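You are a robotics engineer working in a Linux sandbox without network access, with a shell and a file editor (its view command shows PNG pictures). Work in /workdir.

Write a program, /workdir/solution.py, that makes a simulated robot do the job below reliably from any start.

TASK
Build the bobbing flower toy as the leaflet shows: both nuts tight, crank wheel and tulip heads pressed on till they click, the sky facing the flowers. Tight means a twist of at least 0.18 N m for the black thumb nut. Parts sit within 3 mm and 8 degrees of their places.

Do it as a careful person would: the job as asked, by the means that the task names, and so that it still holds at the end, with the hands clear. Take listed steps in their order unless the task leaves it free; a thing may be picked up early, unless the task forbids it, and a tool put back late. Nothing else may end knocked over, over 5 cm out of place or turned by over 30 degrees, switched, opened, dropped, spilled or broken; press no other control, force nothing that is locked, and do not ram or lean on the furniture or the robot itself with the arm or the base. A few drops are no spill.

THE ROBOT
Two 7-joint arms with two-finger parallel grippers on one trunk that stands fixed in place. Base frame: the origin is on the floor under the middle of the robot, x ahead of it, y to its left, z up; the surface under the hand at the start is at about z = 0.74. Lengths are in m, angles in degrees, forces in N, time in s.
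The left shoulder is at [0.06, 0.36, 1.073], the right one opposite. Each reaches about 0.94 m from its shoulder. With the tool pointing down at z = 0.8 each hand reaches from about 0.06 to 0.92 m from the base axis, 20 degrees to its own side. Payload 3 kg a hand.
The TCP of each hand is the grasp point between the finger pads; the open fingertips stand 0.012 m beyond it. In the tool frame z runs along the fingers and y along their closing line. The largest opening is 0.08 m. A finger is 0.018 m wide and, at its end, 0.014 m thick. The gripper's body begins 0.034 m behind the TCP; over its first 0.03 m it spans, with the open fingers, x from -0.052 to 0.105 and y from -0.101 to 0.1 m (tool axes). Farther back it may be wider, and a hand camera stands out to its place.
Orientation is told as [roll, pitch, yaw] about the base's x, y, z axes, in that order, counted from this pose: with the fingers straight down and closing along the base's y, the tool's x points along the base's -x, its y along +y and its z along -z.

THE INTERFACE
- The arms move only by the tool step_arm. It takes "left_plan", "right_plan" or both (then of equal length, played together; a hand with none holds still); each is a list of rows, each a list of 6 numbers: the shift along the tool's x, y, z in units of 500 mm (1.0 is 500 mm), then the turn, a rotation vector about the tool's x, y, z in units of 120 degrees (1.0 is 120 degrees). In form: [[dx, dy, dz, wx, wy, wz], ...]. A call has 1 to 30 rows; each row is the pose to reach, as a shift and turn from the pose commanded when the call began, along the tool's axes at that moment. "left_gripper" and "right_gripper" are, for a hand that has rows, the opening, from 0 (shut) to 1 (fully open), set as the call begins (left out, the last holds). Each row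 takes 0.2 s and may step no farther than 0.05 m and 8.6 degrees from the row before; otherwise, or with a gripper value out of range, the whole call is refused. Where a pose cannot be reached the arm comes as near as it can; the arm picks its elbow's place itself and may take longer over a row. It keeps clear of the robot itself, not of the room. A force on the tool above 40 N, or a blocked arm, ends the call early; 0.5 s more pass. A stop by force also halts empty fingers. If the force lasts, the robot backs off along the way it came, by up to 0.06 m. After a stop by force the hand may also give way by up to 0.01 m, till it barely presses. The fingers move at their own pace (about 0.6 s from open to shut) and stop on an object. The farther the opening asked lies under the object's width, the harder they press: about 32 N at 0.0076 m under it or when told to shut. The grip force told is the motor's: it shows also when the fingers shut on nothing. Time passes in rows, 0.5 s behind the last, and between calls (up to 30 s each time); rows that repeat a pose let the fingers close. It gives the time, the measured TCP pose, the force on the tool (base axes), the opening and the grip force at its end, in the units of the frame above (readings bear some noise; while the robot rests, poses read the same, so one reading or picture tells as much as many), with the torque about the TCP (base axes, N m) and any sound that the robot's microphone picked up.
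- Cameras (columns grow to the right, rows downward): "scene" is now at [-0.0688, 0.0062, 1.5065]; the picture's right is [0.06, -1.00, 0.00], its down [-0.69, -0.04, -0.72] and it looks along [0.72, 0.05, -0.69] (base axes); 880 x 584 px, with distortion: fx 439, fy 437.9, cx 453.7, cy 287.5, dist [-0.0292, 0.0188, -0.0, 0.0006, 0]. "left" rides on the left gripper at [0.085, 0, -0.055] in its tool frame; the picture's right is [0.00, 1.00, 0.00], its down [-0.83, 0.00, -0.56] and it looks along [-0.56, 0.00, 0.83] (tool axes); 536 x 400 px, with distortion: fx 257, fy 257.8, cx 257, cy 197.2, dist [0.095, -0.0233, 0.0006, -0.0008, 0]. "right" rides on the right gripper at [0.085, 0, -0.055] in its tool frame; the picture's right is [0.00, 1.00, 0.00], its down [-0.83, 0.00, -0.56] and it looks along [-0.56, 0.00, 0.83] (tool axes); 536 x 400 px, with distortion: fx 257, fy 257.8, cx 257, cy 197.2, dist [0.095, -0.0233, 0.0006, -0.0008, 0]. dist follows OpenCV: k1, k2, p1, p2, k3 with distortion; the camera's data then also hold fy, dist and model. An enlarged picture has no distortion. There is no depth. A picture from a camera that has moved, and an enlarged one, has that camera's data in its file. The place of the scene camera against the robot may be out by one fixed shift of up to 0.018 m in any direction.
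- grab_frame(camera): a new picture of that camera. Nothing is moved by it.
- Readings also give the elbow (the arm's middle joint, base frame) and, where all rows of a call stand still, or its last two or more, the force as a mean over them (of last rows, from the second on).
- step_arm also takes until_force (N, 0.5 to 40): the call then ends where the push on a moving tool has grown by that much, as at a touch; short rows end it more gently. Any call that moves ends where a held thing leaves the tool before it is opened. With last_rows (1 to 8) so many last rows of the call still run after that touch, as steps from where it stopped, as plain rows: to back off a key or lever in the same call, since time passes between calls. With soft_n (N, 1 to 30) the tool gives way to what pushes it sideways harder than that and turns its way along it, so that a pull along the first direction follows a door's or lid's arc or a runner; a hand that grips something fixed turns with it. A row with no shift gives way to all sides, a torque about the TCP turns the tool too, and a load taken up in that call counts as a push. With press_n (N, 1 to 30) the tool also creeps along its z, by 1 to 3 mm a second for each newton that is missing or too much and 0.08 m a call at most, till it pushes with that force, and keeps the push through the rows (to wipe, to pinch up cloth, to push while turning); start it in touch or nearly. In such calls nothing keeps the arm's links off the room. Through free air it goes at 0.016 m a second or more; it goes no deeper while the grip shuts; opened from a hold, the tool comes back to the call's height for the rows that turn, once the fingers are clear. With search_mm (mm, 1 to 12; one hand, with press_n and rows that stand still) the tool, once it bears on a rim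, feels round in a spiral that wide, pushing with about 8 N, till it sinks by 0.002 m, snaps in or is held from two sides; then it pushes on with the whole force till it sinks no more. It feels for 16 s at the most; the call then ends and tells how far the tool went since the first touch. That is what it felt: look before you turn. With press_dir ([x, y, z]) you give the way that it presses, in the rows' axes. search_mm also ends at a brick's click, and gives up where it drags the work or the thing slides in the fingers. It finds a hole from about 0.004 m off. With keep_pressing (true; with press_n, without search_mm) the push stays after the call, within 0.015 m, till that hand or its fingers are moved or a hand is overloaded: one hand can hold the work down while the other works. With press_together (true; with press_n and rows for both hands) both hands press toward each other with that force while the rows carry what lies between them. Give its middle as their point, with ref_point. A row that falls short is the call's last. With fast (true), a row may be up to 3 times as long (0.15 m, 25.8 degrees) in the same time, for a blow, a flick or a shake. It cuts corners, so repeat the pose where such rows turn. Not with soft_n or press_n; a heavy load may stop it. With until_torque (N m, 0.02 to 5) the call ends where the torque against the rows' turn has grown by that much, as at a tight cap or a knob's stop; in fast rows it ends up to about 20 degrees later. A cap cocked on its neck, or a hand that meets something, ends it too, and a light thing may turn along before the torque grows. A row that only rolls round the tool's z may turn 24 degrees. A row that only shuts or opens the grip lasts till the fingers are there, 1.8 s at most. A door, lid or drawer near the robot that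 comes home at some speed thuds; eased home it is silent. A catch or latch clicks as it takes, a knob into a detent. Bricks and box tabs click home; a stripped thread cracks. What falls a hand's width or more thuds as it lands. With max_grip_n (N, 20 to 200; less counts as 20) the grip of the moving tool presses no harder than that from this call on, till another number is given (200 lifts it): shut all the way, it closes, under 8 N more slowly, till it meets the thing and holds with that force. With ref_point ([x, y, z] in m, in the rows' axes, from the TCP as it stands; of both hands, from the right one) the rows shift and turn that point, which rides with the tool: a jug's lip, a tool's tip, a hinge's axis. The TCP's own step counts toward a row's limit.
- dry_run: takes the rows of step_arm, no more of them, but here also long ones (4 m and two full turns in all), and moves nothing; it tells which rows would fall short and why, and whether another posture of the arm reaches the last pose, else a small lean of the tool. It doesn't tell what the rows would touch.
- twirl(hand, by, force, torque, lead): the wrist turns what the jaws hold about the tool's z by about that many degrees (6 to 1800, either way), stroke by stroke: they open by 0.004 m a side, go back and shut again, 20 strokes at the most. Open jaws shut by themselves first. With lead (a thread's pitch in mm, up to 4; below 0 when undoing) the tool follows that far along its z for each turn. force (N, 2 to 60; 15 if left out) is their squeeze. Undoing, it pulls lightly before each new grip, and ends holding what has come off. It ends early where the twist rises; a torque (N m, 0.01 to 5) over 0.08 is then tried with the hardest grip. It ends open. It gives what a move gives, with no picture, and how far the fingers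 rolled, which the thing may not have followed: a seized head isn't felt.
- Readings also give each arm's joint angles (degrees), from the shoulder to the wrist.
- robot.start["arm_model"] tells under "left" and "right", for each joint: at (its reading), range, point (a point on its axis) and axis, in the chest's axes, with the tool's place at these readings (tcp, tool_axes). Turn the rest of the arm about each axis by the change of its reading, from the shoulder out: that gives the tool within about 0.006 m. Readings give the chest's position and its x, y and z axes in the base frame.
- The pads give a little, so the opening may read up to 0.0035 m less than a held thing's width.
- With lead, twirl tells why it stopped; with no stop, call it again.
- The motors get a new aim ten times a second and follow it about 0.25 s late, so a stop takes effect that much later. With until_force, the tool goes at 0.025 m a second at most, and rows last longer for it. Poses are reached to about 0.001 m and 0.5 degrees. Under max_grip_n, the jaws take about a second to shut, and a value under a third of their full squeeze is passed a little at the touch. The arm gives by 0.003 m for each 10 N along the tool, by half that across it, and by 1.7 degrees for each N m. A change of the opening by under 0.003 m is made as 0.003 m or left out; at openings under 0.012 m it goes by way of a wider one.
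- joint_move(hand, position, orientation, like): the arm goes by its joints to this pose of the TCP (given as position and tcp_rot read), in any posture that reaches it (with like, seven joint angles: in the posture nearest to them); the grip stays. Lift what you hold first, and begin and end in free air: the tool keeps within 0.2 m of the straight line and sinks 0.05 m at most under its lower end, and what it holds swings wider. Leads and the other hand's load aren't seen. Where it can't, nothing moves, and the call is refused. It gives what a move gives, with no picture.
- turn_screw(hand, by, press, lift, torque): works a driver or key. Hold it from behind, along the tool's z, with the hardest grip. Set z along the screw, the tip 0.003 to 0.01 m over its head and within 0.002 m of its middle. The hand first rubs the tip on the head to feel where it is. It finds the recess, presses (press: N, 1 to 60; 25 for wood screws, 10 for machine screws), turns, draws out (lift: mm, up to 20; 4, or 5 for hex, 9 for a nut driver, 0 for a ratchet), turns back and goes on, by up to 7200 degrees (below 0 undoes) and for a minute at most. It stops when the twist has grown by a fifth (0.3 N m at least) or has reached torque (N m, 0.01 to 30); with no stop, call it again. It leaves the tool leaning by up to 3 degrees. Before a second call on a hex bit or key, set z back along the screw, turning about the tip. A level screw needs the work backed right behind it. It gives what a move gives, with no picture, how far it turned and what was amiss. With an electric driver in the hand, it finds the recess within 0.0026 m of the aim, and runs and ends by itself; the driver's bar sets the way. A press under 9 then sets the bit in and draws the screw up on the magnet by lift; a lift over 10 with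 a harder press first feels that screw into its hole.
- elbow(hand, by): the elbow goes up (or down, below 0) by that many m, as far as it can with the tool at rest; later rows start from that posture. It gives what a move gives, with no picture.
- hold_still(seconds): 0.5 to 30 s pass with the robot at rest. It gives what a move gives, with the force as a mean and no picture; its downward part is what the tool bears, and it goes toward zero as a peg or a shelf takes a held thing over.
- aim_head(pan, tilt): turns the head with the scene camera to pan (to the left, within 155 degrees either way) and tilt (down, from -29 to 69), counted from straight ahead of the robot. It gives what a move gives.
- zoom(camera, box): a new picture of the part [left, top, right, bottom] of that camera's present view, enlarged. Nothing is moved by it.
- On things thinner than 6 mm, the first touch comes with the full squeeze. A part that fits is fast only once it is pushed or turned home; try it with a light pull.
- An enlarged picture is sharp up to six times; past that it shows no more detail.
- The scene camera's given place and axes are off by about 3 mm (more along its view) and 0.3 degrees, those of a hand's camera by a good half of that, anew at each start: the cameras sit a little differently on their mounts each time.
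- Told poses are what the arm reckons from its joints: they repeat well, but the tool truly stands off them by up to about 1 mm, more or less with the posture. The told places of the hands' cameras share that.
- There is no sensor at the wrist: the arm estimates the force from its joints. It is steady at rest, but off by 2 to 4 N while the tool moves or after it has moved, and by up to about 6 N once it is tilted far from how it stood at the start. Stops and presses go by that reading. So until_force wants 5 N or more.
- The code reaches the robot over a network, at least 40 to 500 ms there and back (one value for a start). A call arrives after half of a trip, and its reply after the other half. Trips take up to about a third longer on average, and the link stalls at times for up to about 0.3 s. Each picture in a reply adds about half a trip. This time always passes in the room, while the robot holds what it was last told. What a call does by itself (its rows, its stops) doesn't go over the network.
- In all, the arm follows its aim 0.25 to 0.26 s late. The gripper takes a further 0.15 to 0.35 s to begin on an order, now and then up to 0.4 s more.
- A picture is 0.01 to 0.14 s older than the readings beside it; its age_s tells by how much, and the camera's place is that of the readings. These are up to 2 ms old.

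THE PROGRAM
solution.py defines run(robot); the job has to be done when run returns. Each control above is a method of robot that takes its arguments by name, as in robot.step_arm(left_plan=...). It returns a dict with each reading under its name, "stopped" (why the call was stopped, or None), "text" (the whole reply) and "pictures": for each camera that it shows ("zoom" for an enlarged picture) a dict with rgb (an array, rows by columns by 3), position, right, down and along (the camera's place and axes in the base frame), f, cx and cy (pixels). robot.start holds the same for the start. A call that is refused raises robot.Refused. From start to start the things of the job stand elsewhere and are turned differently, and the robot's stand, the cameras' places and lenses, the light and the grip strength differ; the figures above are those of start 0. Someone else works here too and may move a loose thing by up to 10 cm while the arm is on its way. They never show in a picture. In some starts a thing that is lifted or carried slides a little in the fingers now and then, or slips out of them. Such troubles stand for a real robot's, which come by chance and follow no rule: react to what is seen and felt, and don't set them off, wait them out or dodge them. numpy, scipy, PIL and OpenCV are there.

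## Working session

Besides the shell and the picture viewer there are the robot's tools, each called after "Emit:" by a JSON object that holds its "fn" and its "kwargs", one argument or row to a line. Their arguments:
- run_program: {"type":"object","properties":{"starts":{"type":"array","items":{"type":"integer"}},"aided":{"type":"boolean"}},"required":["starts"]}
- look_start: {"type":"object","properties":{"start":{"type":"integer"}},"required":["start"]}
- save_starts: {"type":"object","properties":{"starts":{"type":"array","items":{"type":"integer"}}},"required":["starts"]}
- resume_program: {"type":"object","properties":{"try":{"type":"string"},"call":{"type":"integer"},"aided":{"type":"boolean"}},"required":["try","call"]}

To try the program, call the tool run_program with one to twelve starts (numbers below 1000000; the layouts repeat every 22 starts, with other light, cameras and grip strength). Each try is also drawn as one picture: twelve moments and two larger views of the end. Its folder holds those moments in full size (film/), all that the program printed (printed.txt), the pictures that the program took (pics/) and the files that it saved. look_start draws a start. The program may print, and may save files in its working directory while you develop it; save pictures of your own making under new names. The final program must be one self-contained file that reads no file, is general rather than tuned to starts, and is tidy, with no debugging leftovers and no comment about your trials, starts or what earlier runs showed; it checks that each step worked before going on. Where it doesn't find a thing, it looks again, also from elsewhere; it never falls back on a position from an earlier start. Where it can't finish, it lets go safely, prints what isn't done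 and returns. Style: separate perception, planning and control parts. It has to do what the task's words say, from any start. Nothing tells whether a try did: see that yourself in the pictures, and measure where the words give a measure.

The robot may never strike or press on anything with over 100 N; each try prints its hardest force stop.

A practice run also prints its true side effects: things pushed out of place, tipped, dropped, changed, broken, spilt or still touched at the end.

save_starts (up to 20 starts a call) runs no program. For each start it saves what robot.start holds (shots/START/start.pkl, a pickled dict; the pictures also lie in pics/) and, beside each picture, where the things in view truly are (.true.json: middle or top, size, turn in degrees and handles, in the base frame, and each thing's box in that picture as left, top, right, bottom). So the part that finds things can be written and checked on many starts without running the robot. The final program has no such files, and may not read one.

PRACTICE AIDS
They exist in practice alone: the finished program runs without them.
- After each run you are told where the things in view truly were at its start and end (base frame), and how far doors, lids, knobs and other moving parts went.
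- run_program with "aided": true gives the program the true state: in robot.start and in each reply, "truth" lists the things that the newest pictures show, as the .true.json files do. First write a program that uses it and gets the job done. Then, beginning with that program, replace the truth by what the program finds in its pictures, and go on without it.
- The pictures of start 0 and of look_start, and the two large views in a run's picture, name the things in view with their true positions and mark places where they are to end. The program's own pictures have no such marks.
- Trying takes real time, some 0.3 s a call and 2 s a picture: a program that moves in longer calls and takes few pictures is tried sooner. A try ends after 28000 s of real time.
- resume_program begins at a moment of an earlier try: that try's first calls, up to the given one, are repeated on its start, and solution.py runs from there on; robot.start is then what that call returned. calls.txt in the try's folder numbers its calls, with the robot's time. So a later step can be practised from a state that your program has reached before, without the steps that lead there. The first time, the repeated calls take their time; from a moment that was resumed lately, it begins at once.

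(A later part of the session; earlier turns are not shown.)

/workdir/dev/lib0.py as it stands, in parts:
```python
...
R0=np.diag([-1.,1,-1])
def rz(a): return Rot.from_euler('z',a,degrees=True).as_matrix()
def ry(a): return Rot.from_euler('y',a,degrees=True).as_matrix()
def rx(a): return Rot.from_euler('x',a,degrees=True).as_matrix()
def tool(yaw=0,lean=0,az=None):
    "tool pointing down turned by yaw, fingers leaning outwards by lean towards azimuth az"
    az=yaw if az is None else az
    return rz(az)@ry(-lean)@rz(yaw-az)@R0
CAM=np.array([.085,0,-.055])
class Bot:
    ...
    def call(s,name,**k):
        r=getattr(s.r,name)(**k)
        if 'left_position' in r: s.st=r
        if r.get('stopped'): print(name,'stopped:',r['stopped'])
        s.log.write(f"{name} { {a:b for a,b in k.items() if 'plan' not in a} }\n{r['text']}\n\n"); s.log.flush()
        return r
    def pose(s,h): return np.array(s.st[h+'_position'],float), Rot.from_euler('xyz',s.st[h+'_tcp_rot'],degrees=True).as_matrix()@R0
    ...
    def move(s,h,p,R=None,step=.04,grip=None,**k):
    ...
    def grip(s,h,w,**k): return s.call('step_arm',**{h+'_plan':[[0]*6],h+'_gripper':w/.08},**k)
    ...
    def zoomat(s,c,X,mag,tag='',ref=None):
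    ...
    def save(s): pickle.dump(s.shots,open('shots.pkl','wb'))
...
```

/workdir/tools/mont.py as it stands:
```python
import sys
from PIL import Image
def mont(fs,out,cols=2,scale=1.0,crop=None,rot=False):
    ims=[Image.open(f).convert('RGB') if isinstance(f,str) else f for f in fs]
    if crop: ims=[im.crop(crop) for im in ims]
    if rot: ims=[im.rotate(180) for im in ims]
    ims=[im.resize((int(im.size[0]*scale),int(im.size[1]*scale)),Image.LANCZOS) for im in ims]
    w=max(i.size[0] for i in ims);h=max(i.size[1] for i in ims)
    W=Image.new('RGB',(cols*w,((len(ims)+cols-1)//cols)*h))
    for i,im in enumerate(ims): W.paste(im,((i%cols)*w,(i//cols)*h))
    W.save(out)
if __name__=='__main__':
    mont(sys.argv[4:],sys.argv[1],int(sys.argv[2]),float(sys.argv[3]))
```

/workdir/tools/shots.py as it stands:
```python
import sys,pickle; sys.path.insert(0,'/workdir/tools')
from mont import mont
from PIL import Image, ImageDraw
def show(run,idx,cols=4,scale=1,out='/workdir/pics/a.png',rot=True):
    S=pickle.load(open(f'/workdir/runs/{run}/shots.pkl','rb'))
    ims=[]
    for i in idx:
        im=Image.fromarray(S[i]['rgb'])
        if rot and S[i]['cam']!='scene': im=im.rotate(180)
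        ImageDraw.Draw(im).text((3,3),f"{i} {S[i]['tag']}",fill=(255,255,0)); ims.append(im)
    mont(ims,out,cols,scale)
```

```bash
cd /workdir
python3 - <<'EOF'
import sys,pickle; sys.path.insert(0,'tools'); sys.path.insert(0,'dev')
from lib0 import *; import cv2
from mont import mont
from PIL import Image
ims=[]
for s in range(8):
    d=pickle.load(open(f'shots/{s}/start.pkl','rb'))
    for h in('left','right'):
        p=d['pictures'][h]; t=np.array(d[h+'_position']); R=Rot.from_euler('xyz',d[h+'_tcp_rot'],degrees=True).as_matrix()@R0
        g=cv2.cvtColor(p['rgb'],cv2.COLOR_RGB2GRAY).astype(np.float32)
        if s==0 and h=='left': T=[g[288:335,105:150].copy(),g[288:335,365:410].copy()]
        o=[]
        for Tk,x0 in zip(T,(105,365)):
            def gr(a): return cv2.magnitude(cv2.Sobel(np.log(a+10),cv2.CV_32F,1,0),cv2.Sobel(np.log(a+10),cv2.CV_32F,0,1))
            m=cv2.matchTemplate(gr(g[268:355,x0-20:x0+65]),gr(Tk),cv2.TM_CCOEFF_NORMED); y,x=np.unravel_index(m.argmax(),m.shape); o.append((int(x-20),int(y-20)))
        print(s,h,np.round(R.T@(p['position']-t)*1000,1),np.round(R.T@p['along'],4),np.round(R.T@p['right'],4),p['f'],p['fy'],p['cx'],p['cy'],p['dist'][:2],o)
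EOF
```

```text
0 left [ 84.8   0.3 -54.1] [-0.5637  0.0014  0.826 ] [-4.0e-04  1.0e+00 -2.1e-03] 257.0 257.8 257.0 197.2 [ 0.095  -0.0233] [(0, 0), (0, 0)]
0 right [ 85.3   0.5 -55. ] [-5.638e-01  7.000e-04  8.260e-01] [ 4.e-04  1.e+00 -6.e-04] 257.0 257.8 257.0 197.2 [ 0.095  -0.0233] [(1, 0), (-8, -1)]
1 left [ 85.   -0.3 -54.2] [-0.5624 -0.0013  0.8269] [-1.6e-03  1.0e+00  5.0e-04] 257.0 257.8 257.0 197.2 [ 0.095  -0.0233] [(-5, 4), (-8, 3)]
1 right [ 84.2  -0.6 -55. ] [-5.620e-01 -6.000e-04  8.272e-01] [-6.e-04  1.e+00  4.e-04] 257.0 257.8 257.0 197.2 [ 0.095  -0.0233] [(-3, 3), (-4, 4)]
2 left [ 85.1  -0.4 -54.3] [-5.631e-01  7.000e-04  8.263e-01] [-2.e-04  1.e+00 -1.e-03] 257.0 257.8 257.0 197.2 [ 0.095  -0.0233] [(-6, 1), (0, 2)]
2 right [ 84.8  -0.8 -54.9] [-5.619e-01  6.000e-04  8.272e-01] [-0.0012  1.     -0.0014] 257.0 257.8 257.0 197.2 [ 0.095  -0.0233] [(0, -4), (-3, -5)]
3 left [ 85.7   0.1 -53.8] [-0.5617  0.0009  0.8273] [-7.0e-04  1.0e+00 -1.5e-03] 257.0 257.8 257.0 197.2 [ 0.095  -0.0233] [(-5, 5), (1, 6)]
3 right [ 86.2  -0.6 -55.2] [-0.5613  0.001   0.8276] [-3.0e-04  1.0e+00 -1.3e-03] 257.0 257.8 257.0 197.2 [ 0.095  -0.0233] [(-1, 0), (-9, -1)]
4 left [ 84.6  -0.1 -54.3] [-0.5621 -0.0013  0.827 ] [-1.3e-03  1.0e+00  7.0e-04] 257.0 257.8 257.0 197.2 [ 0.095  -0.0233] [(7, 0), (-4, -1)]
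4 right [ 84.    0.8 -55.2] [-5.629e-01 -4.000e-04  8.265e-01] [-6.e-04  1.e+00  1.e-04] 257.0 257.8 257.0 197.2 [ 0.095  -0.0233] [(3, 0), (-7, -2)]
5 left [ 85.    0.7 -54.1] [-0.5619  0.0013  0.8272] [ 8.e-04  1.e+00 -1.e-03] 257.0 257.8 257.0 197.2 [ 0.095  -0.0233] [(-14, -2), (-9, -3)]
5 right [ 86.4   0.8 -55.3] [-0.5613  0.0011  0.8277] [ 8.e-04  1.e+00 -8.e-04] 257.0 257.8 257.0 197.2 [ 0.095  -0.0233] [(-8, 7), (-7, 6)]
6 left [ 85.4   0.1 -54.1] [-0.5623  0.0012  0.8269] [ 8.e-04  1.e+00 -8.e-04] 257.0 257.8 257.0 197.2 [ 0.095  -0.0233] [(10, -6), (-8, -5)]
6 right [ 85.9  -0.9 -55.2] [-0.5617  0.0014  0.8273] [ 1.0e-04  1.0e+00 -1.7e-03] 257.0 257.8 257.0 197.2 [ 0.095  -0.0233] [(2, -1), (-6, -2)]
7 left [ 84.9   0.4 -54.3] [-5.615e-01  8.000e-04  8.274e-01] [ 1.1e-03  1.0e+00 -2.0e-04] 257.0 257.8 257.0 197.2 [ 0.095  -0.0233] [(0, -8), (-12, -10)]
7 right [ 86.4  -0.1 -55. ] [-5.618e-01  4.000e-04  8.274e-01] [1.1e-03 1.0e+00 2.0e-04] 257.0 257.8 257.0 197.2 [ 0.095  -0.0233] [(0, 0), (-8, -1)]
```

```bash
cd /workdir; cat > solution.py <<'EOF'
import sys; sys.path.insert(0,'/workdir/dev')
from lib0 import *
def run(robot):
    b=Bot(robot)
    # finger pictures at several openings for both hands, over the table
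    b.move('right',[.5,-.40,1.0],tool()); b.move('left',[.5,.45,1.0],tool())
    for h in('left','right'):
        for w in(.08,.05,.02):
            b.grip(h,w); b.call('hold_still',seconds=.5)
            p,R=b.pose(h)
            if w>.03:
                for y in(-1,1): b.zoomat(h,p+R@[0,y*(w/2+.006),0],4,'fingers')
            b.zoomat(h,p,{.08:1.55,.05:2.1,.02:3.3}[w],'fingers')
    r=robot.zoom(camera='left',box=[0,0,536,400]); print(list(r),r['text'],r['pictures']['zoom']['f'])
    # left hand as the model, right camera looks horizontally at it along +y
    P=np.array([.52,.12,1.0])
    Rr=rz(90)@ry(-60)@R0
    eye=P+[0,-.36,.04]
    b.grip('left',.04)
    b.move('left',P,tool()); b.move('right',eye-Rr@CAM,Rr)
    for k in range(3):
        p,R=b.pose('right'); z=b.zoomat('right',P+[0,0,.07],1.9,'hand'); b.shots[-1]['other']=b.pose('left')
        print(np.round(R.T@(z['position']-p)*1000,2),np.round(R.T@z['along'],4))
        b.call('hold_still',seconds=.5)
    for yaw in(90,-90,-45):
        b.move('left',P,tool(yaw)); b.zoomat('right',P+[0,0,.07],1.7,'hand'); b.shots[-1]['other']=b.pose('left')
    b.move('left',P+[0,.05,.04],tool())
    b.move('left',P+[0,.0,.04],rx(-90)@R0); b.zoomat('right',P+[0,0,.04],1.8,'hand'); b.shots[-1]['other']=b.pose('left')
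    b.save()
EOF
```

```text
(no output)
```

Emit:
{"fn": "run_program", "kwargs": {
  "starts": [0]
}}

```text
start 0: the program ran to its end; ended at 56 s after 47 calls; force stops 0; side effects: none; picture: runs/007_start0/film.png
truly, at the start (base frame, m): crank toy base middle [0.785, 0.074, 0.798], turned -91.0 degrees; blue side wall middle [0.634, 0.351, 0.791], turned -95.0 degrees; blue side wall middle [0.628, 0.293, 0.791], turned -95.0 degrees; camshaft middle [0.658, 0.033, 0.773], turned 99.0 degrees; green deck middle [0.579, 0.025, 0.753], turned -91.0 degrees; medium green stem middle [0.867, -0.256, 0.809], turned -90.0 degrees; leaf pair middle [0.739, -0.136, 0.747], turned -75.0 degrees; long green stem middle [0.867, -0.164, 0.821], turned -90.0 degrees; leaf pair middle [0.551, -0.146, 0.747], turned -109.0 degrees; short green stem middle [0.867, -0.21, 0.798], turned -90.0 degrees; leaf pair middle [0.624, -0.319, 0.747], turned -56.0 degrees; red toadstool middle [0.867, -0.118, 0.784], turned -90.0 degrees; white fence middle [0.805, 0.37, 0.775], turned -97.0 degrees; sky board middle [0.867, 0.363, 0.852], turned -97.0 degrees; black thumb nut middle [0.627, -0.156, 0.748], turned -71.0 degrees; black thumb nut middle [0.619, -0.235, 0.748], turned -107.0 degrees
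truly, at the end (base frame, m): crank toy base middle [0.785, 0.074, 0.798], turned -91.0 degrees; blue side wall middle [0.634, 0.351, 0.791], turned -95.0 degrees; blue side wall middle [0.628, 0.293, 0.791], turned -95.0 degrees; camshaft middle [0.658, 0.033, 0.773], turned 99.0 degrees; green deck middle [0.579, 0.025, 0.753], turned -91.0 degrees; medium green stem middle [0.867, -0.256, 0.809], turned -90.0 degrees; leaf pair middle [0.739, -0.136, 0.747], turned -75.0 degrees; long green stem middle [0.867, -0.164, 0.821], turned -90.0 degrees; leaf pair middle [0.551, -0.146, 0.747], turned -109.0 degrees; short green stem middle [0.867, -0.21, 0.798], turned -90.0 degrees; leaf pair middle [0.624, -0.319, 0.747], turned -56.0 degrees; red toadstool middle [0.867, -0.118, 0.784], turned -90.0 degrees; white fence middle [0.805, 0.37, 0.775], turned -97.0 degrees; sky board middle [0.867, 0.363, 0.852], turned -97.0 degrees; black thumb nut middle [0.627, -0.156, 0.748], turned -71.0 degrees; black thumb nut middle [0.619, -0.235, 0.748], turned -107.0 degrees
['stopped', 'text', '1.04 times; it has an f, cx and cy of its own', 'pictures'] 1.04 times; it has an f, cx and cy of its own 266.5
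[ 85.     0.45 -54.04] [-0.564  -0.0026  0.8257]
[ 84.68   0.25 -53.88] [-5.638e-01  5.000e-04  8.260e-01]
[ 84.68   0.25 -53.88] [-5.637e-01  5.000e-04  8.260e-01]
```

```bash
cd /workdir; cat > tools/grid.py <<'EOF'
import numpy as np, cv2
def rectify(s,O,A,B,ra,rb,res=.0005,tick=.01,lab=.02):
    "picture s resampled on plane O + a*A + b*B ; a to the right, b up"
    a=np.arange(ra[0],ra[1],res); b=np.arange(rb[1],rb[0],-res)
    X=np.array(O)+a[None,:,None]*np.array(A)+b[:,None,None]*np.array(B)
    d=(X-s['position'])@np.array([s['right'],s['down'],s['along']]).T
    u=s['cx']+s['f']*d[...,0]/d[...,2]; v=s['cy']+s['f']*d[...,1]/d[...,2]
    im=cv2.remap(s['rgb'],u.astype('f4'),v.astype('f4'),cv2.INTER_CUBIC); o=im.copy()
    for t in np.arange(np.ceil(ra[0]/tick),ra[1]/tick)*tick:
        x=int(round((t-ra[0])/res)); cv2.line(o,(x,0),(x,len(b)),(255,255,0),1)
    for t in np.arange(np.ceil(rb[0]/tick),rb[1]/tick)*tick:
        y=int(round((rb[1]-t)/res)); cv2.line(o,(0,y),(len(a),y),(255,255,0),1)
    im=cv2.addWeighted(im,.8,o,.2,0)
    for t in np.arange(np.ceil(ra[0]/lab),ra[1]/lab)*lab:
        cv2.putText(im,f'{t*1000:.0f}',(int((t-ra[0])/res)-10,10),0,.35,(255,0,0))
    for t in np.arange(np.ceil(rb[0]/lab),rb[1]/lab)*lab:
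        cv2.putText(im,f'{t*1000:.0f}',(0,int((rb[1]-t)/res)+3),0,.35,(255,0,0))
    return im
EOF
python3 - <<'EOF'
import sys,pickle; sys.path.insert(0,'tools'); sys.path.insert(0,'dev')
from grid import *; from mont import mont; from PIL import Image
S=[s for s in pickle.load(open('runs/007_start0/shots.pkl','rb')) if s['tag']=='hand']
ims=[]
for i in (2,3,4,6):
    s=S[i]; p,R=s['other']
    ims.append(Image.fromarray(rectify(s,p,[1,0,0],[0,0,1],(-.14,.14),(-.03,.2) if i<6 else (-.11,.12),res=.0004)))
mont(ims,'pics/a.png',2)
EOF
```

```text
(no output)
```

View /workdir/pics/a.png

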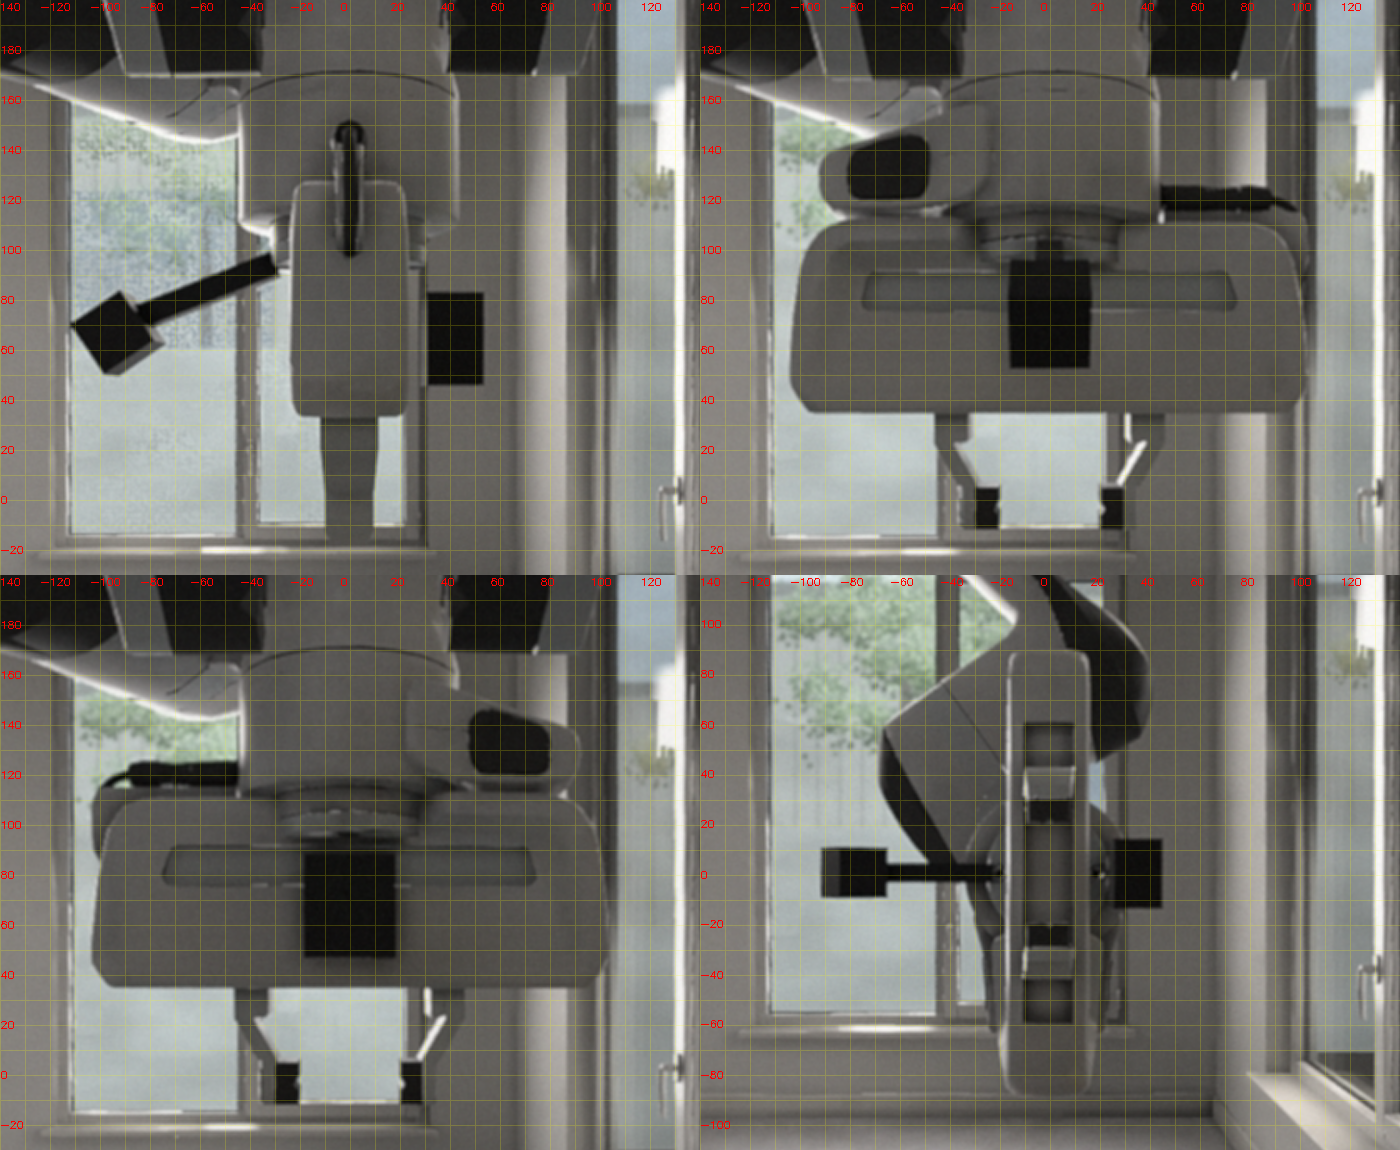

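```bash
cd /workdir
python3 - <<'EOF'
import sys,pickle; sys.path.insert(0,'tools'); sys.path.insert(0,'dev')
from grid import *; from mont import mont; from PIL import Image; from lib0 import *
S=pickle.load(open('runs/005_start0/shots.pkl','rb'))
def F(yaw): R=rz(yaw); return R[:,0],R[:,1]
Z=np.array([0,0,1.])
ims=[]
u,v=F(-91); ims.append(rectify(S[7],[.785,.074,.760],u,v,(-.155,.155),(-.075,.075),res=.00033))
ims.append(rectify(S[30],[.579,.025,.752],u,v,(-.155,.155),(-.075,.075),res=.00033))
ims.append(rectify(S[25],[.658,.033,.773],u,Z,(-.155,.155),(-.05,.1),res=.00033))
u,v=F(-97); ims.append(rectify(S[45],np.array([.805,.37,.748])-.003*v,u,Z,(-.155,.155),(-.03,.12),res=.00033))
mont([Image.fromarray(i) for i in ims],'pics/a.png',2)
ims=[]
ims.append(rectify(S[44],np.array([.867,.363,.852])-.003*v,u,Z*np.cos(.07)+v*np.sin(.07),(-.11,.11),(-.11,.115),res=.0004))
u,v=F(-95); ims.append(rectify(S[42],np.array([.628,.293,.748])+.006*u,v,Z,(-.045,.045),(0,.1),res=.00018))
ims.append(rectify(S[43],np.array([.628,.293,.748])+.066*u,v,Z,(-.045,.045),(-.02,.08),res=.00018))
mont([Image.fromarray(i) for i in ims],'pics/b.png',3)
EOF
```

```text
(no output)
```

View /workdir/pics/a.png

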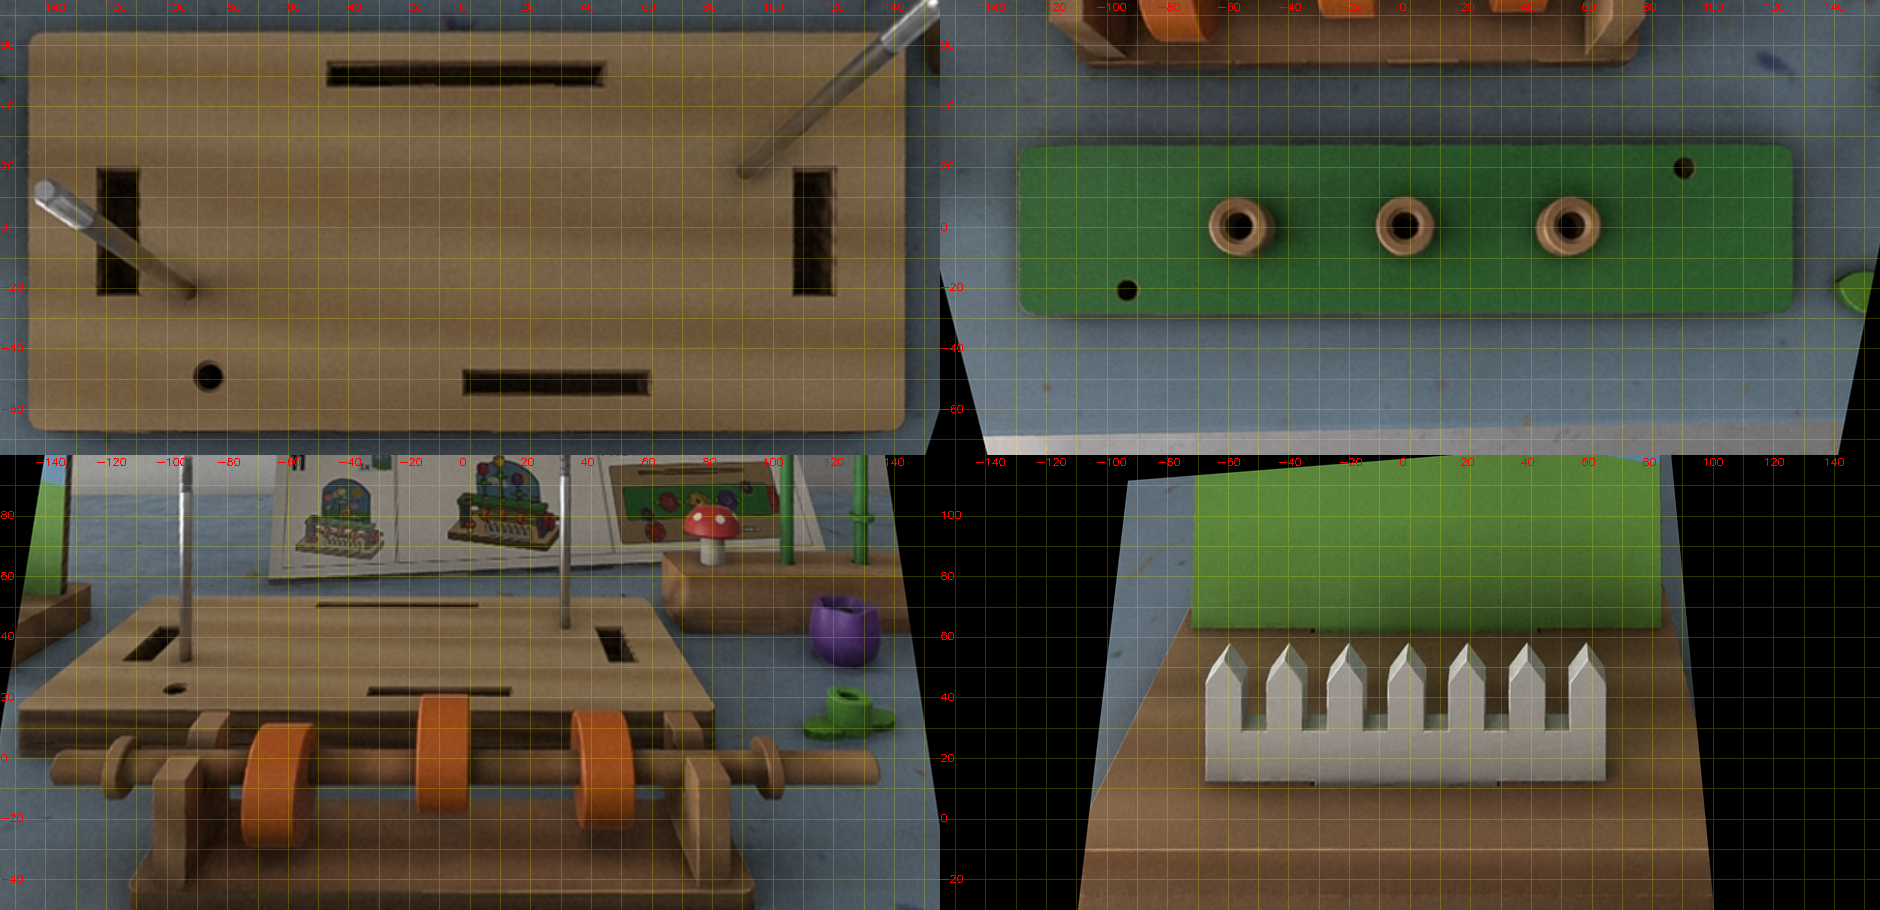

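View /workdir/pics/b.png

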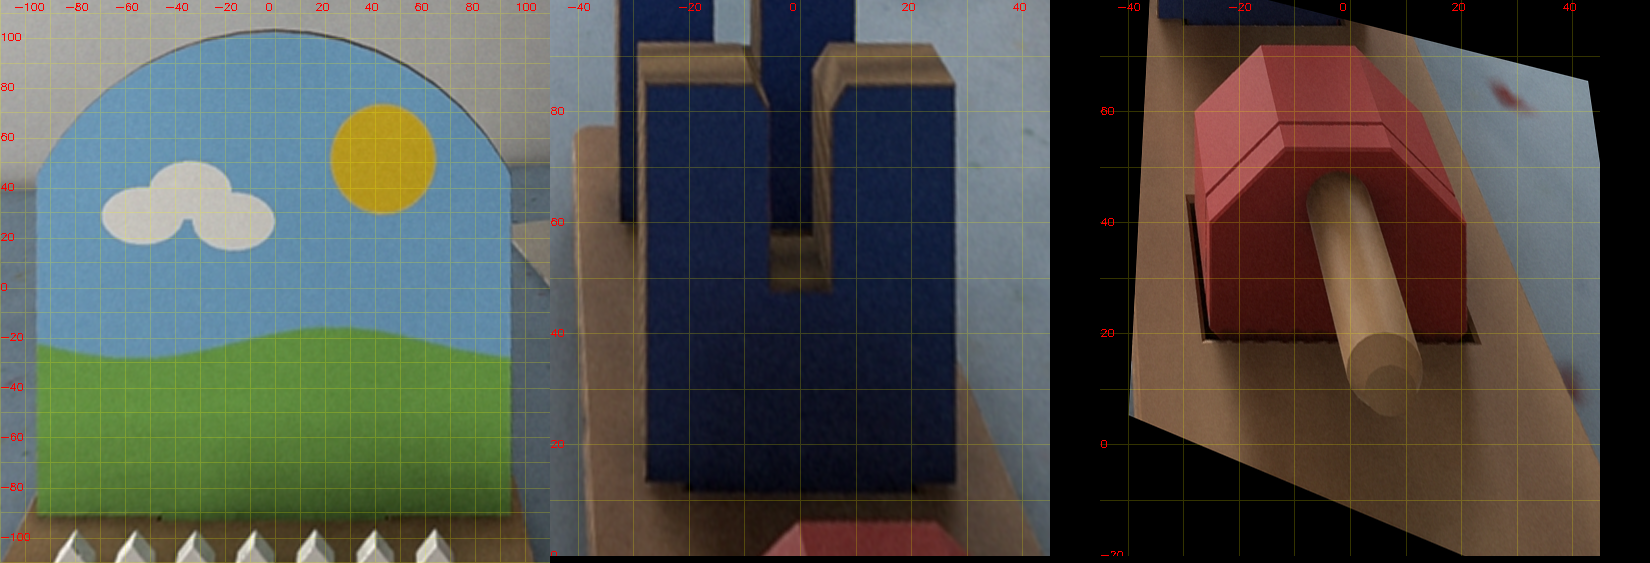

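```bash
cd /workdir
cat > solution.py <<'EOF'
import sys; sys.path.insert(0,'/workdir/dev')
from lib0 import *
def run(robot):
    b=Bot(robot)
    def truth():
        return b.call('grab_frame',camera='scene')['truth']
    def near(T,name,c):
        l=[t for t in T if t['name']==name]
        return min(l,key=lambda t:np.linalg.norm(np.array(t['centre'])-c)) if l else None
    T0=robot.start['truth']
    if isinstance(T0,dict): T0=T0['things']
    def tr():
        T=truth(); return T['things'] if isinstance(T,dict) else T
    b.move('right',[.5,-.45,1.0],tool()); b.move('left',[.5,.45,1.0],tool())
    ev=[]
    for rep in range(2):
      for t0 in T0:
        n=t0['name']
        if n not in('black thumb nut','leaf pair','green deck','blue side wall','camshaft'): continue
        t=near(tr(),n,t0['centre']) or t0
        if rep==0 and np.linalg.norm(np.array(t['centre'])-t0['centre'])>.005: ev.append(('moved before',n,t0['centre'],t['centre']))
        h='left' if t['centre'][1]>-.05 else 'right'
        yaw={'black thumb nut':0,'leaf pair':t['yaw']+180,'green deck':t['yaw'],'blue side wall':t['yaw'],'camshaft':-90}[n]
        z={'black thumb nut':.754,'leaf pair':.754,'green deck':.754,'blue side wall':.829,'camshaft':.775}[n]
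        w={'black thumb nut':.045,'leaf pair':.035,'green deck':.072,'blue side wall':.072,'camshaft':.055}[n]
        c=np.array(t['centre']); R=tool(yaw)
        if np.hypot(c[0]-.06,abs(c[1]-(.36 if h=='left' else -.36)))>.785: continue
        b.move(h,[c[0],c[1],.88],R,grip=w)
        t2=near(tr(),n,c) or t
        if np.linalg.norm(np.array(t2['centre'])-c)>.004: ev.append(('moved on way',n,list(c),t2['centre'],t['yaw'],t2['yaw'],b.st['time'])); b.move(h,[.55,.4 if h=='left' else -.4,.95],R); continue
        r=b.move(h,[c[0],c[1],z],R)
        b.grip(h,0); o=b.st[h+'_opening']
        lost=False
        for q in([c[0],c[1],.92],[.55,.3 if h=='left' else -.35,.93],[c[0],c[1],.92],[c[0],c[1],z+.03]):
            r=b.move(h,q,R)
            if r['stopped'] or abs(b.st[h+'_opening']-o)>.002:
                ev.append(('lost',n,rep,np.round(b.pose(h)[0]-[c[0],c[1],z],3).tolist(),o,b.st[h+'_opening'],b.st['time'])); lost=True; break
        if not lost:
            t2=near(tr(),n,c+[0,0,.03])
            if t2:
                d=np.array(t2['centre'])-c-(b.pose(h)[0]-[c[0],c[1],z])
                if np.linalg.norm(d)>.0025 or abs(t2['tilt']-t['tilt'])>1: ev.append(('slid',n,rep,np.round(d,3).tolist(),t2['tilt'],b.st['time']))
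            b.move(h,[c[0],c[1],z+.001],R,until_force=10)
        b.grip(h,w); p=b.pose(h)[0]; b.move(h,[p[0],p[1],.93],R); b.move(h,[.55,.4 if h=='left' else -.4,.95],R)
        if rep==0 and not lost: b.log.write(f'OPEN {n} {o}\n')
    for e in ev: print(e)
EOF
sed -i "s/        if r.get('stopped'): print(name,'stopped:',r\['stopped'\])/        if r.get('stopped') and 'as much as was asked' not in r['stopped']: print(name,'stopped:',r['stopped'][:150])/" dev/lib0.py
```

```text
(no output)
```

Emit:
{"fn": "run_program", "kwargs": {
  "starts": [101,102,103,104,105,106],
  "aided": true
}}

```text
start 101: the program ran to its end; ended at 342 s after 254 calls; force stops 0; side effects: none; picture: runs/008_start101/film.png
truly, at the start (base frame, m): crank toy base middle [0.772, 0.043, 0.798], turned -90.0 degrees; blue side wall middle [0.693, 0.399, 0.791], turned -106.0 degrees; blue side wall middle [0.677, 0.343, 0.791], turned -106.0 degrees; camshaft middle [0.643, 0.043, 0.773], turned 105.0 degrees; green deck middle [0.565, 0.074, 0.753], turned -91.0 degrees; medium green stem middle [0.866, -0.325, 0.809], turned -77.0 degrees; leaf pair middle [0.699, -0.155, 0.747], turned -105.0 degrees; long green stem middle [0.845, -0.236, 0.821], turned -77.0 degrees; leaf pair middle [0.63, -0.262, 0.747], turned -94.0 degrees; short green stem middle [0.856, -0.281, 0.798], turned -77.0 degrees; leaf pair middle [0.618, -0.333, 0.747], turned -36.0 degrees; red toadstool middle [0.835, -0.191, 0.784], turned -77.0 degrees; white fence middle [0.859, 0.328, 0.775], turned -56.0 degrees; sky board middle [0.911, 0.363, 0.852], turned -56.0 degrees; black thumb nut middle [0.635, -0.152, 0.748], turned -93.0 degrees; black thumb nut middle [0.55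, -0.17, 0.748], turned -79.0 degrees
truly, at the end (base frame, m): crank toy base middle [0.772, 0.043, 0.798], turned -90.0 degrees; blue side wall middle [0.693, 0.398, 0.791], turned -106.0 degrees; blue side wall middle [0.677, 0.342, 0.791], turned -106.0 degrees; camshaft middle [0.633, 0.049, 0.78], turned -6.0 degrees; green deck middle [0.565, 0.076, 0.753], turned -91.0 degrees; medium green stem middle [0.866, -0.325, 0.809], turned -77.0 degrees; leaf pair middle [0.658, -0.098, 0.747], turned -76.0 degrees; long green stem middle [0.845, -0.236, 0.821], turned -77.0 degrees; leaf pair middle [0.629, -0.262, 0.747], turned -94.0 degrees; short green stem middle [0.856, -0.281, 0.798], turned -77.0 degrees; leaf pair middle [0.619, -0.335, 0.747], turned -37.0 degrees; red toadstool middle [0.835, -0.191, 0.784], turned -77.0 degrees; white fence middle [0.859, 0.328, 0.775], turned -56.0 degrees; sky board middle [0.911, 0.363, 0.852], turned -56.0 degrees; black thumb nut middle [0.636, -0.152, 0.748], turned -94.0 degrees; black thumb nut middle [0.548, -0.171, 0.748], turned -79.0 degrees
short left [0.565 0.074 0.754] 0.0044
short left [0.565 0.074 0.92 ] 0.0044
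short left [0.565 0.075 0.754] 0.0033
('slid', 'green deck', 0, [-0.0, 0.0, -0.009], 0, 72.4)
('slid', 'leaf pair', 0, [-0.041, 0.058, -0.03], 0, 93.2)

start 102: the program ran to its end; ended at 341 s after 244 calls; force stops 0; side effects: none; picture: runs/008_start102/film.png
truly, at the start (base frame, m): crank toy base middle [0.795, 0.068, 0.798], turned -101.0 degrees; blue side wall middle [0.603, 0.365, 0.791], turned -89.0 degrees; blue side wall middle [0.604, 0.307, 0.791], turned -89.0 degrees; camshaft middle [0.663, 0.043, 0.773], turned 100.0 degrees; green deck middle [0.579, 0.036, 0.753], turned -99.0 degrees; medium green stem middle [0.889, -0.292, 0.809], turned -99.0 degrees; leaf pair middle [0.698, -0.145, 0.747], turned -111.0 degrees; long green stem middle [0.903, -0.201, 0.821], turned -99.0 degrees; leaf pair middle [0.629, -0.264, 0.747], turned -82.0 degrees; short green stem middle [0.896, -0.247, 0.798], turned -99.0 degrees; leaf pair middle [0.804, -0.317, 0.747], turned -98.0 degrees; red toadstool middle [0.91, -0.156, 0.784], turned -99.0 degrees; white fence middle [0.811, 0.393, 0.775], turned -100.0 degrees; sky board middle [0.872, 0.382, 0.852], turned -100.0 degrees; black thumb nut middle [0.738, -0.226, 0.748], turned -63.0 degrees; black thumb nut middle [0.619, -0.205, 0.748], turned -83.0 degrees
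truly, at the end (base frame, m): crank toy base middle [0.795, 0.068, 0.798], turned -101.0 degrees; blue side wall middle [0.603, 0.365, 0.791], turned -89.0 degrees; blue side wall middle [0.596, 0.307, 0.798], turned -88.0 degrees; camshaft middle [0.663, 0.045, 0.773], turned 0.0 degrees; green deck middle [0.578, 0.037, 0.753], turned -99.0 degrees; medium green stem middle [0.889, -0.292, 0.809], turned -99.0 degrees; leaf pair middle [0.698, -0.147, 0.747], turned -111.0 degrees; long green stem middle [0.903, -0.201, 0.821], turned -99.0 degrees; leaf pair middle [0.632, -0.266, 0.747], turned -82.0 degrees; short green stem middle [0.896, -0.247, 0.798], turned -99.0 degrees; leaf pair middle [0.805, -0.316, 0.747], turned -98.0 degrees; red toadstool middle [0.91, -0.156, 0.784], turned -99.0 degrees; white fence middle [0.811, 0.393, 0.775], turned -100.0 degrees; sky board middle [0.872, 0.382, 0.852], turned -100.0 degrees; black thumb nut middle [0.739, -0.227, 0.748], turned -60.0 degrees; black thumb nut middle [0.619, -0.206, 0.748], turned -83.0 degrees
step_arm stopped: stopped in row 3 (left hand): the held thing left the tool; the commanded pose is now the measured one
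short left [0.599 0.307 0.829] 0.0131
short left [0.599 0.307 0.92 ] 0.0065
('lost', 'blue side wall', 0, [-0.0, -0.0, 0.091], 0.0555, 0.0, 26.4)
('lost', 'blue side wall', 1, [-0.001, 0.0, 0.085], 0.0297, 0.0225, 196.3)

start 103: the program ran to its end; ended at 371 s after 254 calls; force stops 1, the hardest at 40 N; side effects: none; picture: runs/008_start103/film.png
truly, at the start (base frame, m): crank toy base middle [0.814, 0.069, 0.798], turned -88.0 degrees; blue side wall middle [0.6, 0.397, 0.791], turned -73.0 degrees; blue side wall middle [0.617, 0.342, 0.791], turned -73.0 degrees; camshaft middle [0.672, 0.085, 0.773], turned 100.0 degrees; green deck middle [0.569, 0.068, 0.753], turned -84.0 degrees; medium green stem middle [0.854, -0.313, 0.809], turned -90.0 degrees; leaf pair middle [0.617, -0.151, 0.747], turned -134.0 degrees; long green stem middle [0.853, -0.221, 0.821], turned -90.0 degrees; leaf pair middle [0.659, -0.223, 0.747], turned -95.0 degrees; short green stem middle [0.853, -0.267, 0.798], turned -90.0 degrees; leaf pair middle [0.649, -0.32, 0.747], turned -102.0 degrees; red toadstool middle [0.853, -0.175, 0.784], turned -90.0 degrees; white fence middle [0.813, 0.377, 0.775], turned -76.0 degrees; sky board middle [0.873, 0.392, 0.852], turned -76.0 degrees; black thumb nut middle [0.613, -0.092, 0.748], turned -95.0 degrees; black thumb nut middle [0.583, -0.217, 0.748], turned -81.0 degrees
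truly, at the end (base frame, m): crank toy base middle [0.814, 0.069, 0.798], turned -88.0 degrees; blue side wall middle [0.599, 0.396, 0.791], turned -73.0 degrees; blue side wall middle [0.616, 0.341, 0.791], turned -73.0 degrees; camshaft middle [0.676, 0.086, 0.773], turned -1.0 degrees; green deck middle [0.569, 0.069, 0.753], turned -83.0 degrees; medium green stem middle [0.854, -0.313, 0.809], turned -90.0 degrees; leaf pair middle [0.618, -0.152, 0.747], turned -133.0 degrees; long green stem middle [0.853, -0.221, 0.821], turned -90.0 degrees; leaf pair middle [0.659, -0.224, 0.747], turned -95.0 degrees; short green stem middle [0.853, -0.267, 0.798], turned -90.0 degrees; leaf pair middle [0.651, -0.32, 0.747], turned -102.0 degrees; red toadstool middle [0.853, -0.175, 0.784], turned -90.0 degrees; white fence middle [0.813, 0.377, 0.775], turned -76.0 degrees; sky board middle [0.874, 0.392, 0.852], turned -76.0 degrees; black thumb nut middle [0.613, -0.094, 0.748], turned -96.0 degrees; black thumb nut middle [0.582, -0.219, 0.748], turned -81.0 degrees
step_arm stopped: stopped in row 4 (right hand): the force on the tool passed its limit at 40 N (the readings are from after the stop); the commanded pose is now the me
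('slid', 'black thumb nut', 0, [0.0, -0.0, -0.01], 0, 154.6)
('slid', 'leaf pair', 1, [-0.0, 0.001, 0.003], 1, 320.4)

start 104: the program ran to its end; ended at 401 s after 250 calls; force stops 5, the hardest at 52 N; side effects: none; picture: runs/008_start104/film.png
truly, at the start (base frame, m): crank toy base middle [0.827, 0.067, 0.798], turned -74.0 degrees; blue side wall middle [0.66, 0.378, 0.791], turned -106.0 degrees; blue side wall middle [0.644, 0.322, 0.791], turned -106.0 degrees; camshaft middle [0.668, 0.037, 0.773], turned 105.0 degrees; green deck middle [0.573, 0.063, 0.753], turned -87.0 degrees; medium green stem middle [0.832, -0.323, 0.809], turned -95.0 degrees; leaf pair middle [0.697, -0.158, 0.747], turned -122.0 degrees; long green stem middle [0.84, -0.231, 0.821], turned -95.0 degrees; leaf pair middle [0.742, -0.297, 0.747], turned -98.0 degrees; short green stem middle [0.836, -0.277, 0.798], turned -95.0 degrees; leaf pair middle [0.609, -0.289, 0.747], turned -81.0 degrees; red toadstool middle [0.844, -0.186, 0.784], turned -95.0 degrees; white fence middle [0.846, 0.351, 0.775], turned -60.0 degrees; sky board middle [0.899, 0.382, 0.852], turned -60.0 degrees; black thumb nut middle [0.548, -0.118, 0.748], turned -63.0 degrees; black thumb nut middle [0.633, -0.184, 0.748], turned -126.0 degrees
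truly, at the end (base frame, m): crank toy base middle [0.827, 0.067, 0.798], turned -74.0 degrees; blue side wall middle [0.66, 0.378, 0.791], turned -106.0 degrees; blue side wall middle [0.637, 0.297, 0.788], turned -106.0 degrees; camshaft middle [0.668, 0.035, 0.773], turned 4.0 degrees; green deck middle [0.574, 0.063, 0.753], turned -87.0 degrees; medium green stem middle [0.834, -0.326, 0.809], turned -99.0 degrees; leaf pair middle [0.696, -0.157, 0.747], turned -122.0 degrees; long green stem middle [0.84, -0.231, 0.821], turned -95.0 degrees; leaf pair middle [0.742, -0.297, 0.747], turned -98.0 degrees; short green stem middle [0.836, -0.277, 0.798], turned -95.0 degrees; leaf pair middle [0.612, -0.291, 0.747], turned -83.0 degrees; red toadstool middle [0.844, -0.186, 0.784], turned -95.0 degrees; white fence middle [0.846, 0.351, 0.775], turned -60.0 degrees; sky board middle [0.899, 0.382, 0.852], turned -60.0 degrees; black thumb nut middle [0.546, -0.117, 0.748], turned -64.0 degrees; black thumb nut middle [0.537, -0.163, 0.748], turned -130.0 degrees
step_arm stopped: stopped in row 4 (right hand): the force on the tool passed its limit at 51 N (the readings are from after the stop); the commanded pose is now the me
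step_arm stopped: stopped in row 4 (right hand): the force on the tool passed its limit at 49 N (the readings are from after the stop); the commanded pose is now the me
step_arm stopped: stopped in row 4 (right hand): the force on the tool passed its limit at 50 N (the readings are from after the stop); the commanded pose is now the me
step_arm stopped: stopped in row 4 (right hand): the force on the tool passed its limit at 52 N (the readings are from after the stop); the commanded pose is now the me
step_arm stopped: stopped in row 4 (right hand): the force on the tool passed its limit at 40 N (the readings are from after the stop); the commanded pose is now the me
('lost', 'leaf pair', 0, [0.016, -0.0, 0.071], 0.0, 0.0, 130.6)
('slid', 'black thumb nut', 0, [-0.098, 0.016, -0.031], 0, 195.9)
('lost', 'leaf pair', 1, [0.014, 0.002, 0.069], 0.0, 0.0101, 327.9)
('slid', 'leaf pair', 1, [-0.0, -0.002, 0.002], 0, 346.4)
('slid', 'black thumb nut', 1, [-0.0, 0.0, -0.03], 0, 393.2)

start 105: the program ran to its end; ended at 379 s after 254 calls; force stops 0; side effects: none; picture: runs/008_start105/film.png
truly, at the start (base frame, m): crank toy base middle [0.798, 0.051, 0.798], turned -95.0 degrees; blue side wall middle [0.637, 0.343, 0.791], turned -116.0 degrees; blue side wall middle [0.612, 0.291, 0.791], turned -116.0 degrees; camshaft middle [0.669, 0.029, 0.773], turned 94.0 degrees; green deck middle [0.559, 0.038, 0.753], turned -90.0 degrees; medium green stem middle [0.849, -0.287, 0.809], turned -89.0 degrees; leaf pair middle [0.66, -0.165, 0.747], turned -90.0 degrees; long green stem middle [0.848, -0.195, 0.821], turned -89.0 degrees; leaf pair middle [0.687, -0.234, 0.747], turned -76.0 degrees; short green stem middle [0.848, -0.241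, 0.798], turned -89.0 degrees; leaf pair middle [0.656, -0.351, 0.747], turned -88.0 degrees; red toadstool middle [0.847, -0.149, 0.784], turned -89.0 degrees; white fence middle [0.817, 0.381, 0.775], turned -114.0 degrees; sky board middle [0.873, 0.355, 0.852], turned -114.0 degrees; black thumb nut middle [0.569, -0.148, 0.748], turned -96.0 degrees; black thumb nut middle [0.619, -0.217, 0.748], turned -95.0 degrees
truly, at the end (base frame, m): crank toy base middle [0.798, 0.051, 0.798], turned -95.0 degrees; blue side wall middle [0.637, 0.343, 0.791], turned -116.0 degrees; blue side wall middle [0.612, 0.292, 0.791], turned -116.0 degrees; camshaft middle [0.666, 0.032, 0.773], turned 175.0 degrees; green deck middle [0.558, 0.039, 0.753], turned -90.0 degrees; medium green stem middle [0.849, -0.287, 0.809], turned -89.0 degrees; leaf pair middle [0.659, -0.166, 0.747], turned -89.0 degrees; long green stem middle [0.848, -0.195, 0.821], turned -89.0 degrees; leaf pair middle [0.687, -0.236, 0.747], turned -77.0 degrees; short green stem middle [0.848, -0.241, 0.798], turned -89.0 degrees; leaf pair middle [0.656, -0.35, 0.747], turned -88.0 degrees; red toadstool middle [0.847, -0.149, 0.784], turned -89.0 degrees; white fence middle [0.817, 0.381, 0.775], turned -114.0 degrees; sky board middle [0.873, 0.355, 0.852], turned -114.0 degrees; black thumb nut middle [0.568, -0.148, 0.748], turned -96.0 degrees; black thumb nut middle [0.62, -0.216, 0.748], turned -96.0 degrees

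start 106: the program ran to its end; ended at 363 s after 252 calls; force stops 0; side effects: none; picture: runs/008_start106/film.png
truly, at the start (base frame, m): crank toy base middle [0.801, 0.064, 0.798], turned -85.0 degrees; blue side wall middle [0.655, 0.386, 0.791], turned -66.0 degrees; blue side wall middle [0.679, 0.333, 0.791], turned -66.0 degrees; camshaft middle [0.647, 0.062, 0.773], turned 92.0 degrees; green deck middle [0.56, 0.04, 0.753], turned -89.0 degrees; medium green stem middle [0.88, -0.284, 0.809], turned -88.0 degrees; leaf pair middle [0.685, -0.135, 0.747], turned -93.0 degrees; long green stem middle [0.876, -0.192, 0.821], turned -88.0 degrees; leaf pair middle [0.703, -0.251, 0.747], turned -111.0 degrees; short green stem middle [0.878, -0.238, 0.798], turned -88.0 degrees; leaf pair middle [0.611, -0.329, 0.747], turned -59.0 degrees; red toadstool middle [0.874, -0.146, 0.784], turned -88.0 degrees; white fence middle [0.824, 0.363, 0.775], turned -77.0 degrees; sky board middle [0.884, 0.377, 0.852], turned -77.0 degrees; black thumb nut middle [0.634, -0.113, 0.748], turned -99.0 degrees; black thumb nut middle [0.587, -0.199, 0.748], turned -66.0 degrees
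truly, at the end (base frame, m): crank toy base middle [0.801, 0.064, 0.798], turned -85.0 degrees; blue side wall middle [0.656, 0.386, 0.791], turned -67.0 degrees; blue side wall middle [0.685, 0.305, 0.79], turned -66.0 degrees; camshaft middle [0.651, 0.07, 0.773], turned 174.0 degrees; green deck middle [0.562, 0.039, 0.753], turned -89.0 degrees; medium green stem middle [0.88, -0.284, 0.809], turned -88.0 degrees; leaf pair middle [0.684, -0.133, 0.747], turned -93.0 degrees; long green stem middle [0.876, -0.192, 0.821], turned -88.0 degrees; leaf pair middle [0.703, -0.253, 0.747], turned -112.0 degrees; short green stem middle [0.878, -0.238, 0.798], turned -88.0 degrees; leaf pair middle [0.611, -0.328, 0.747], turned -54.0 degrees; red toadstool middle [0.874, -0.146, 0.784], turned -88.0 degrees; white fence middle [0.824, 0.363, 0.775], turned -77.0 degrees; sky board middle [0.884, 0.377, 0.852], turned -77.0 degrees; black thumb nut middle [0.635, -0.114, 0.748], turned -99.0 degrees; black thumb nut middle [0.587, -0.2, 0.748], turned -67.0 degrees
step_arm stopped: stopped in row 1 (left hand): the held thing left the tool; the commanded pose is now the measured one
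('lost', 'blue side wall', 0, [0.0, -0.0, 0.072], 0.0554, 0.0, 31.8)
('slid', 'blue side wall', 1, [-0.0, 0.001, -0.03], 48, 205.3)
```

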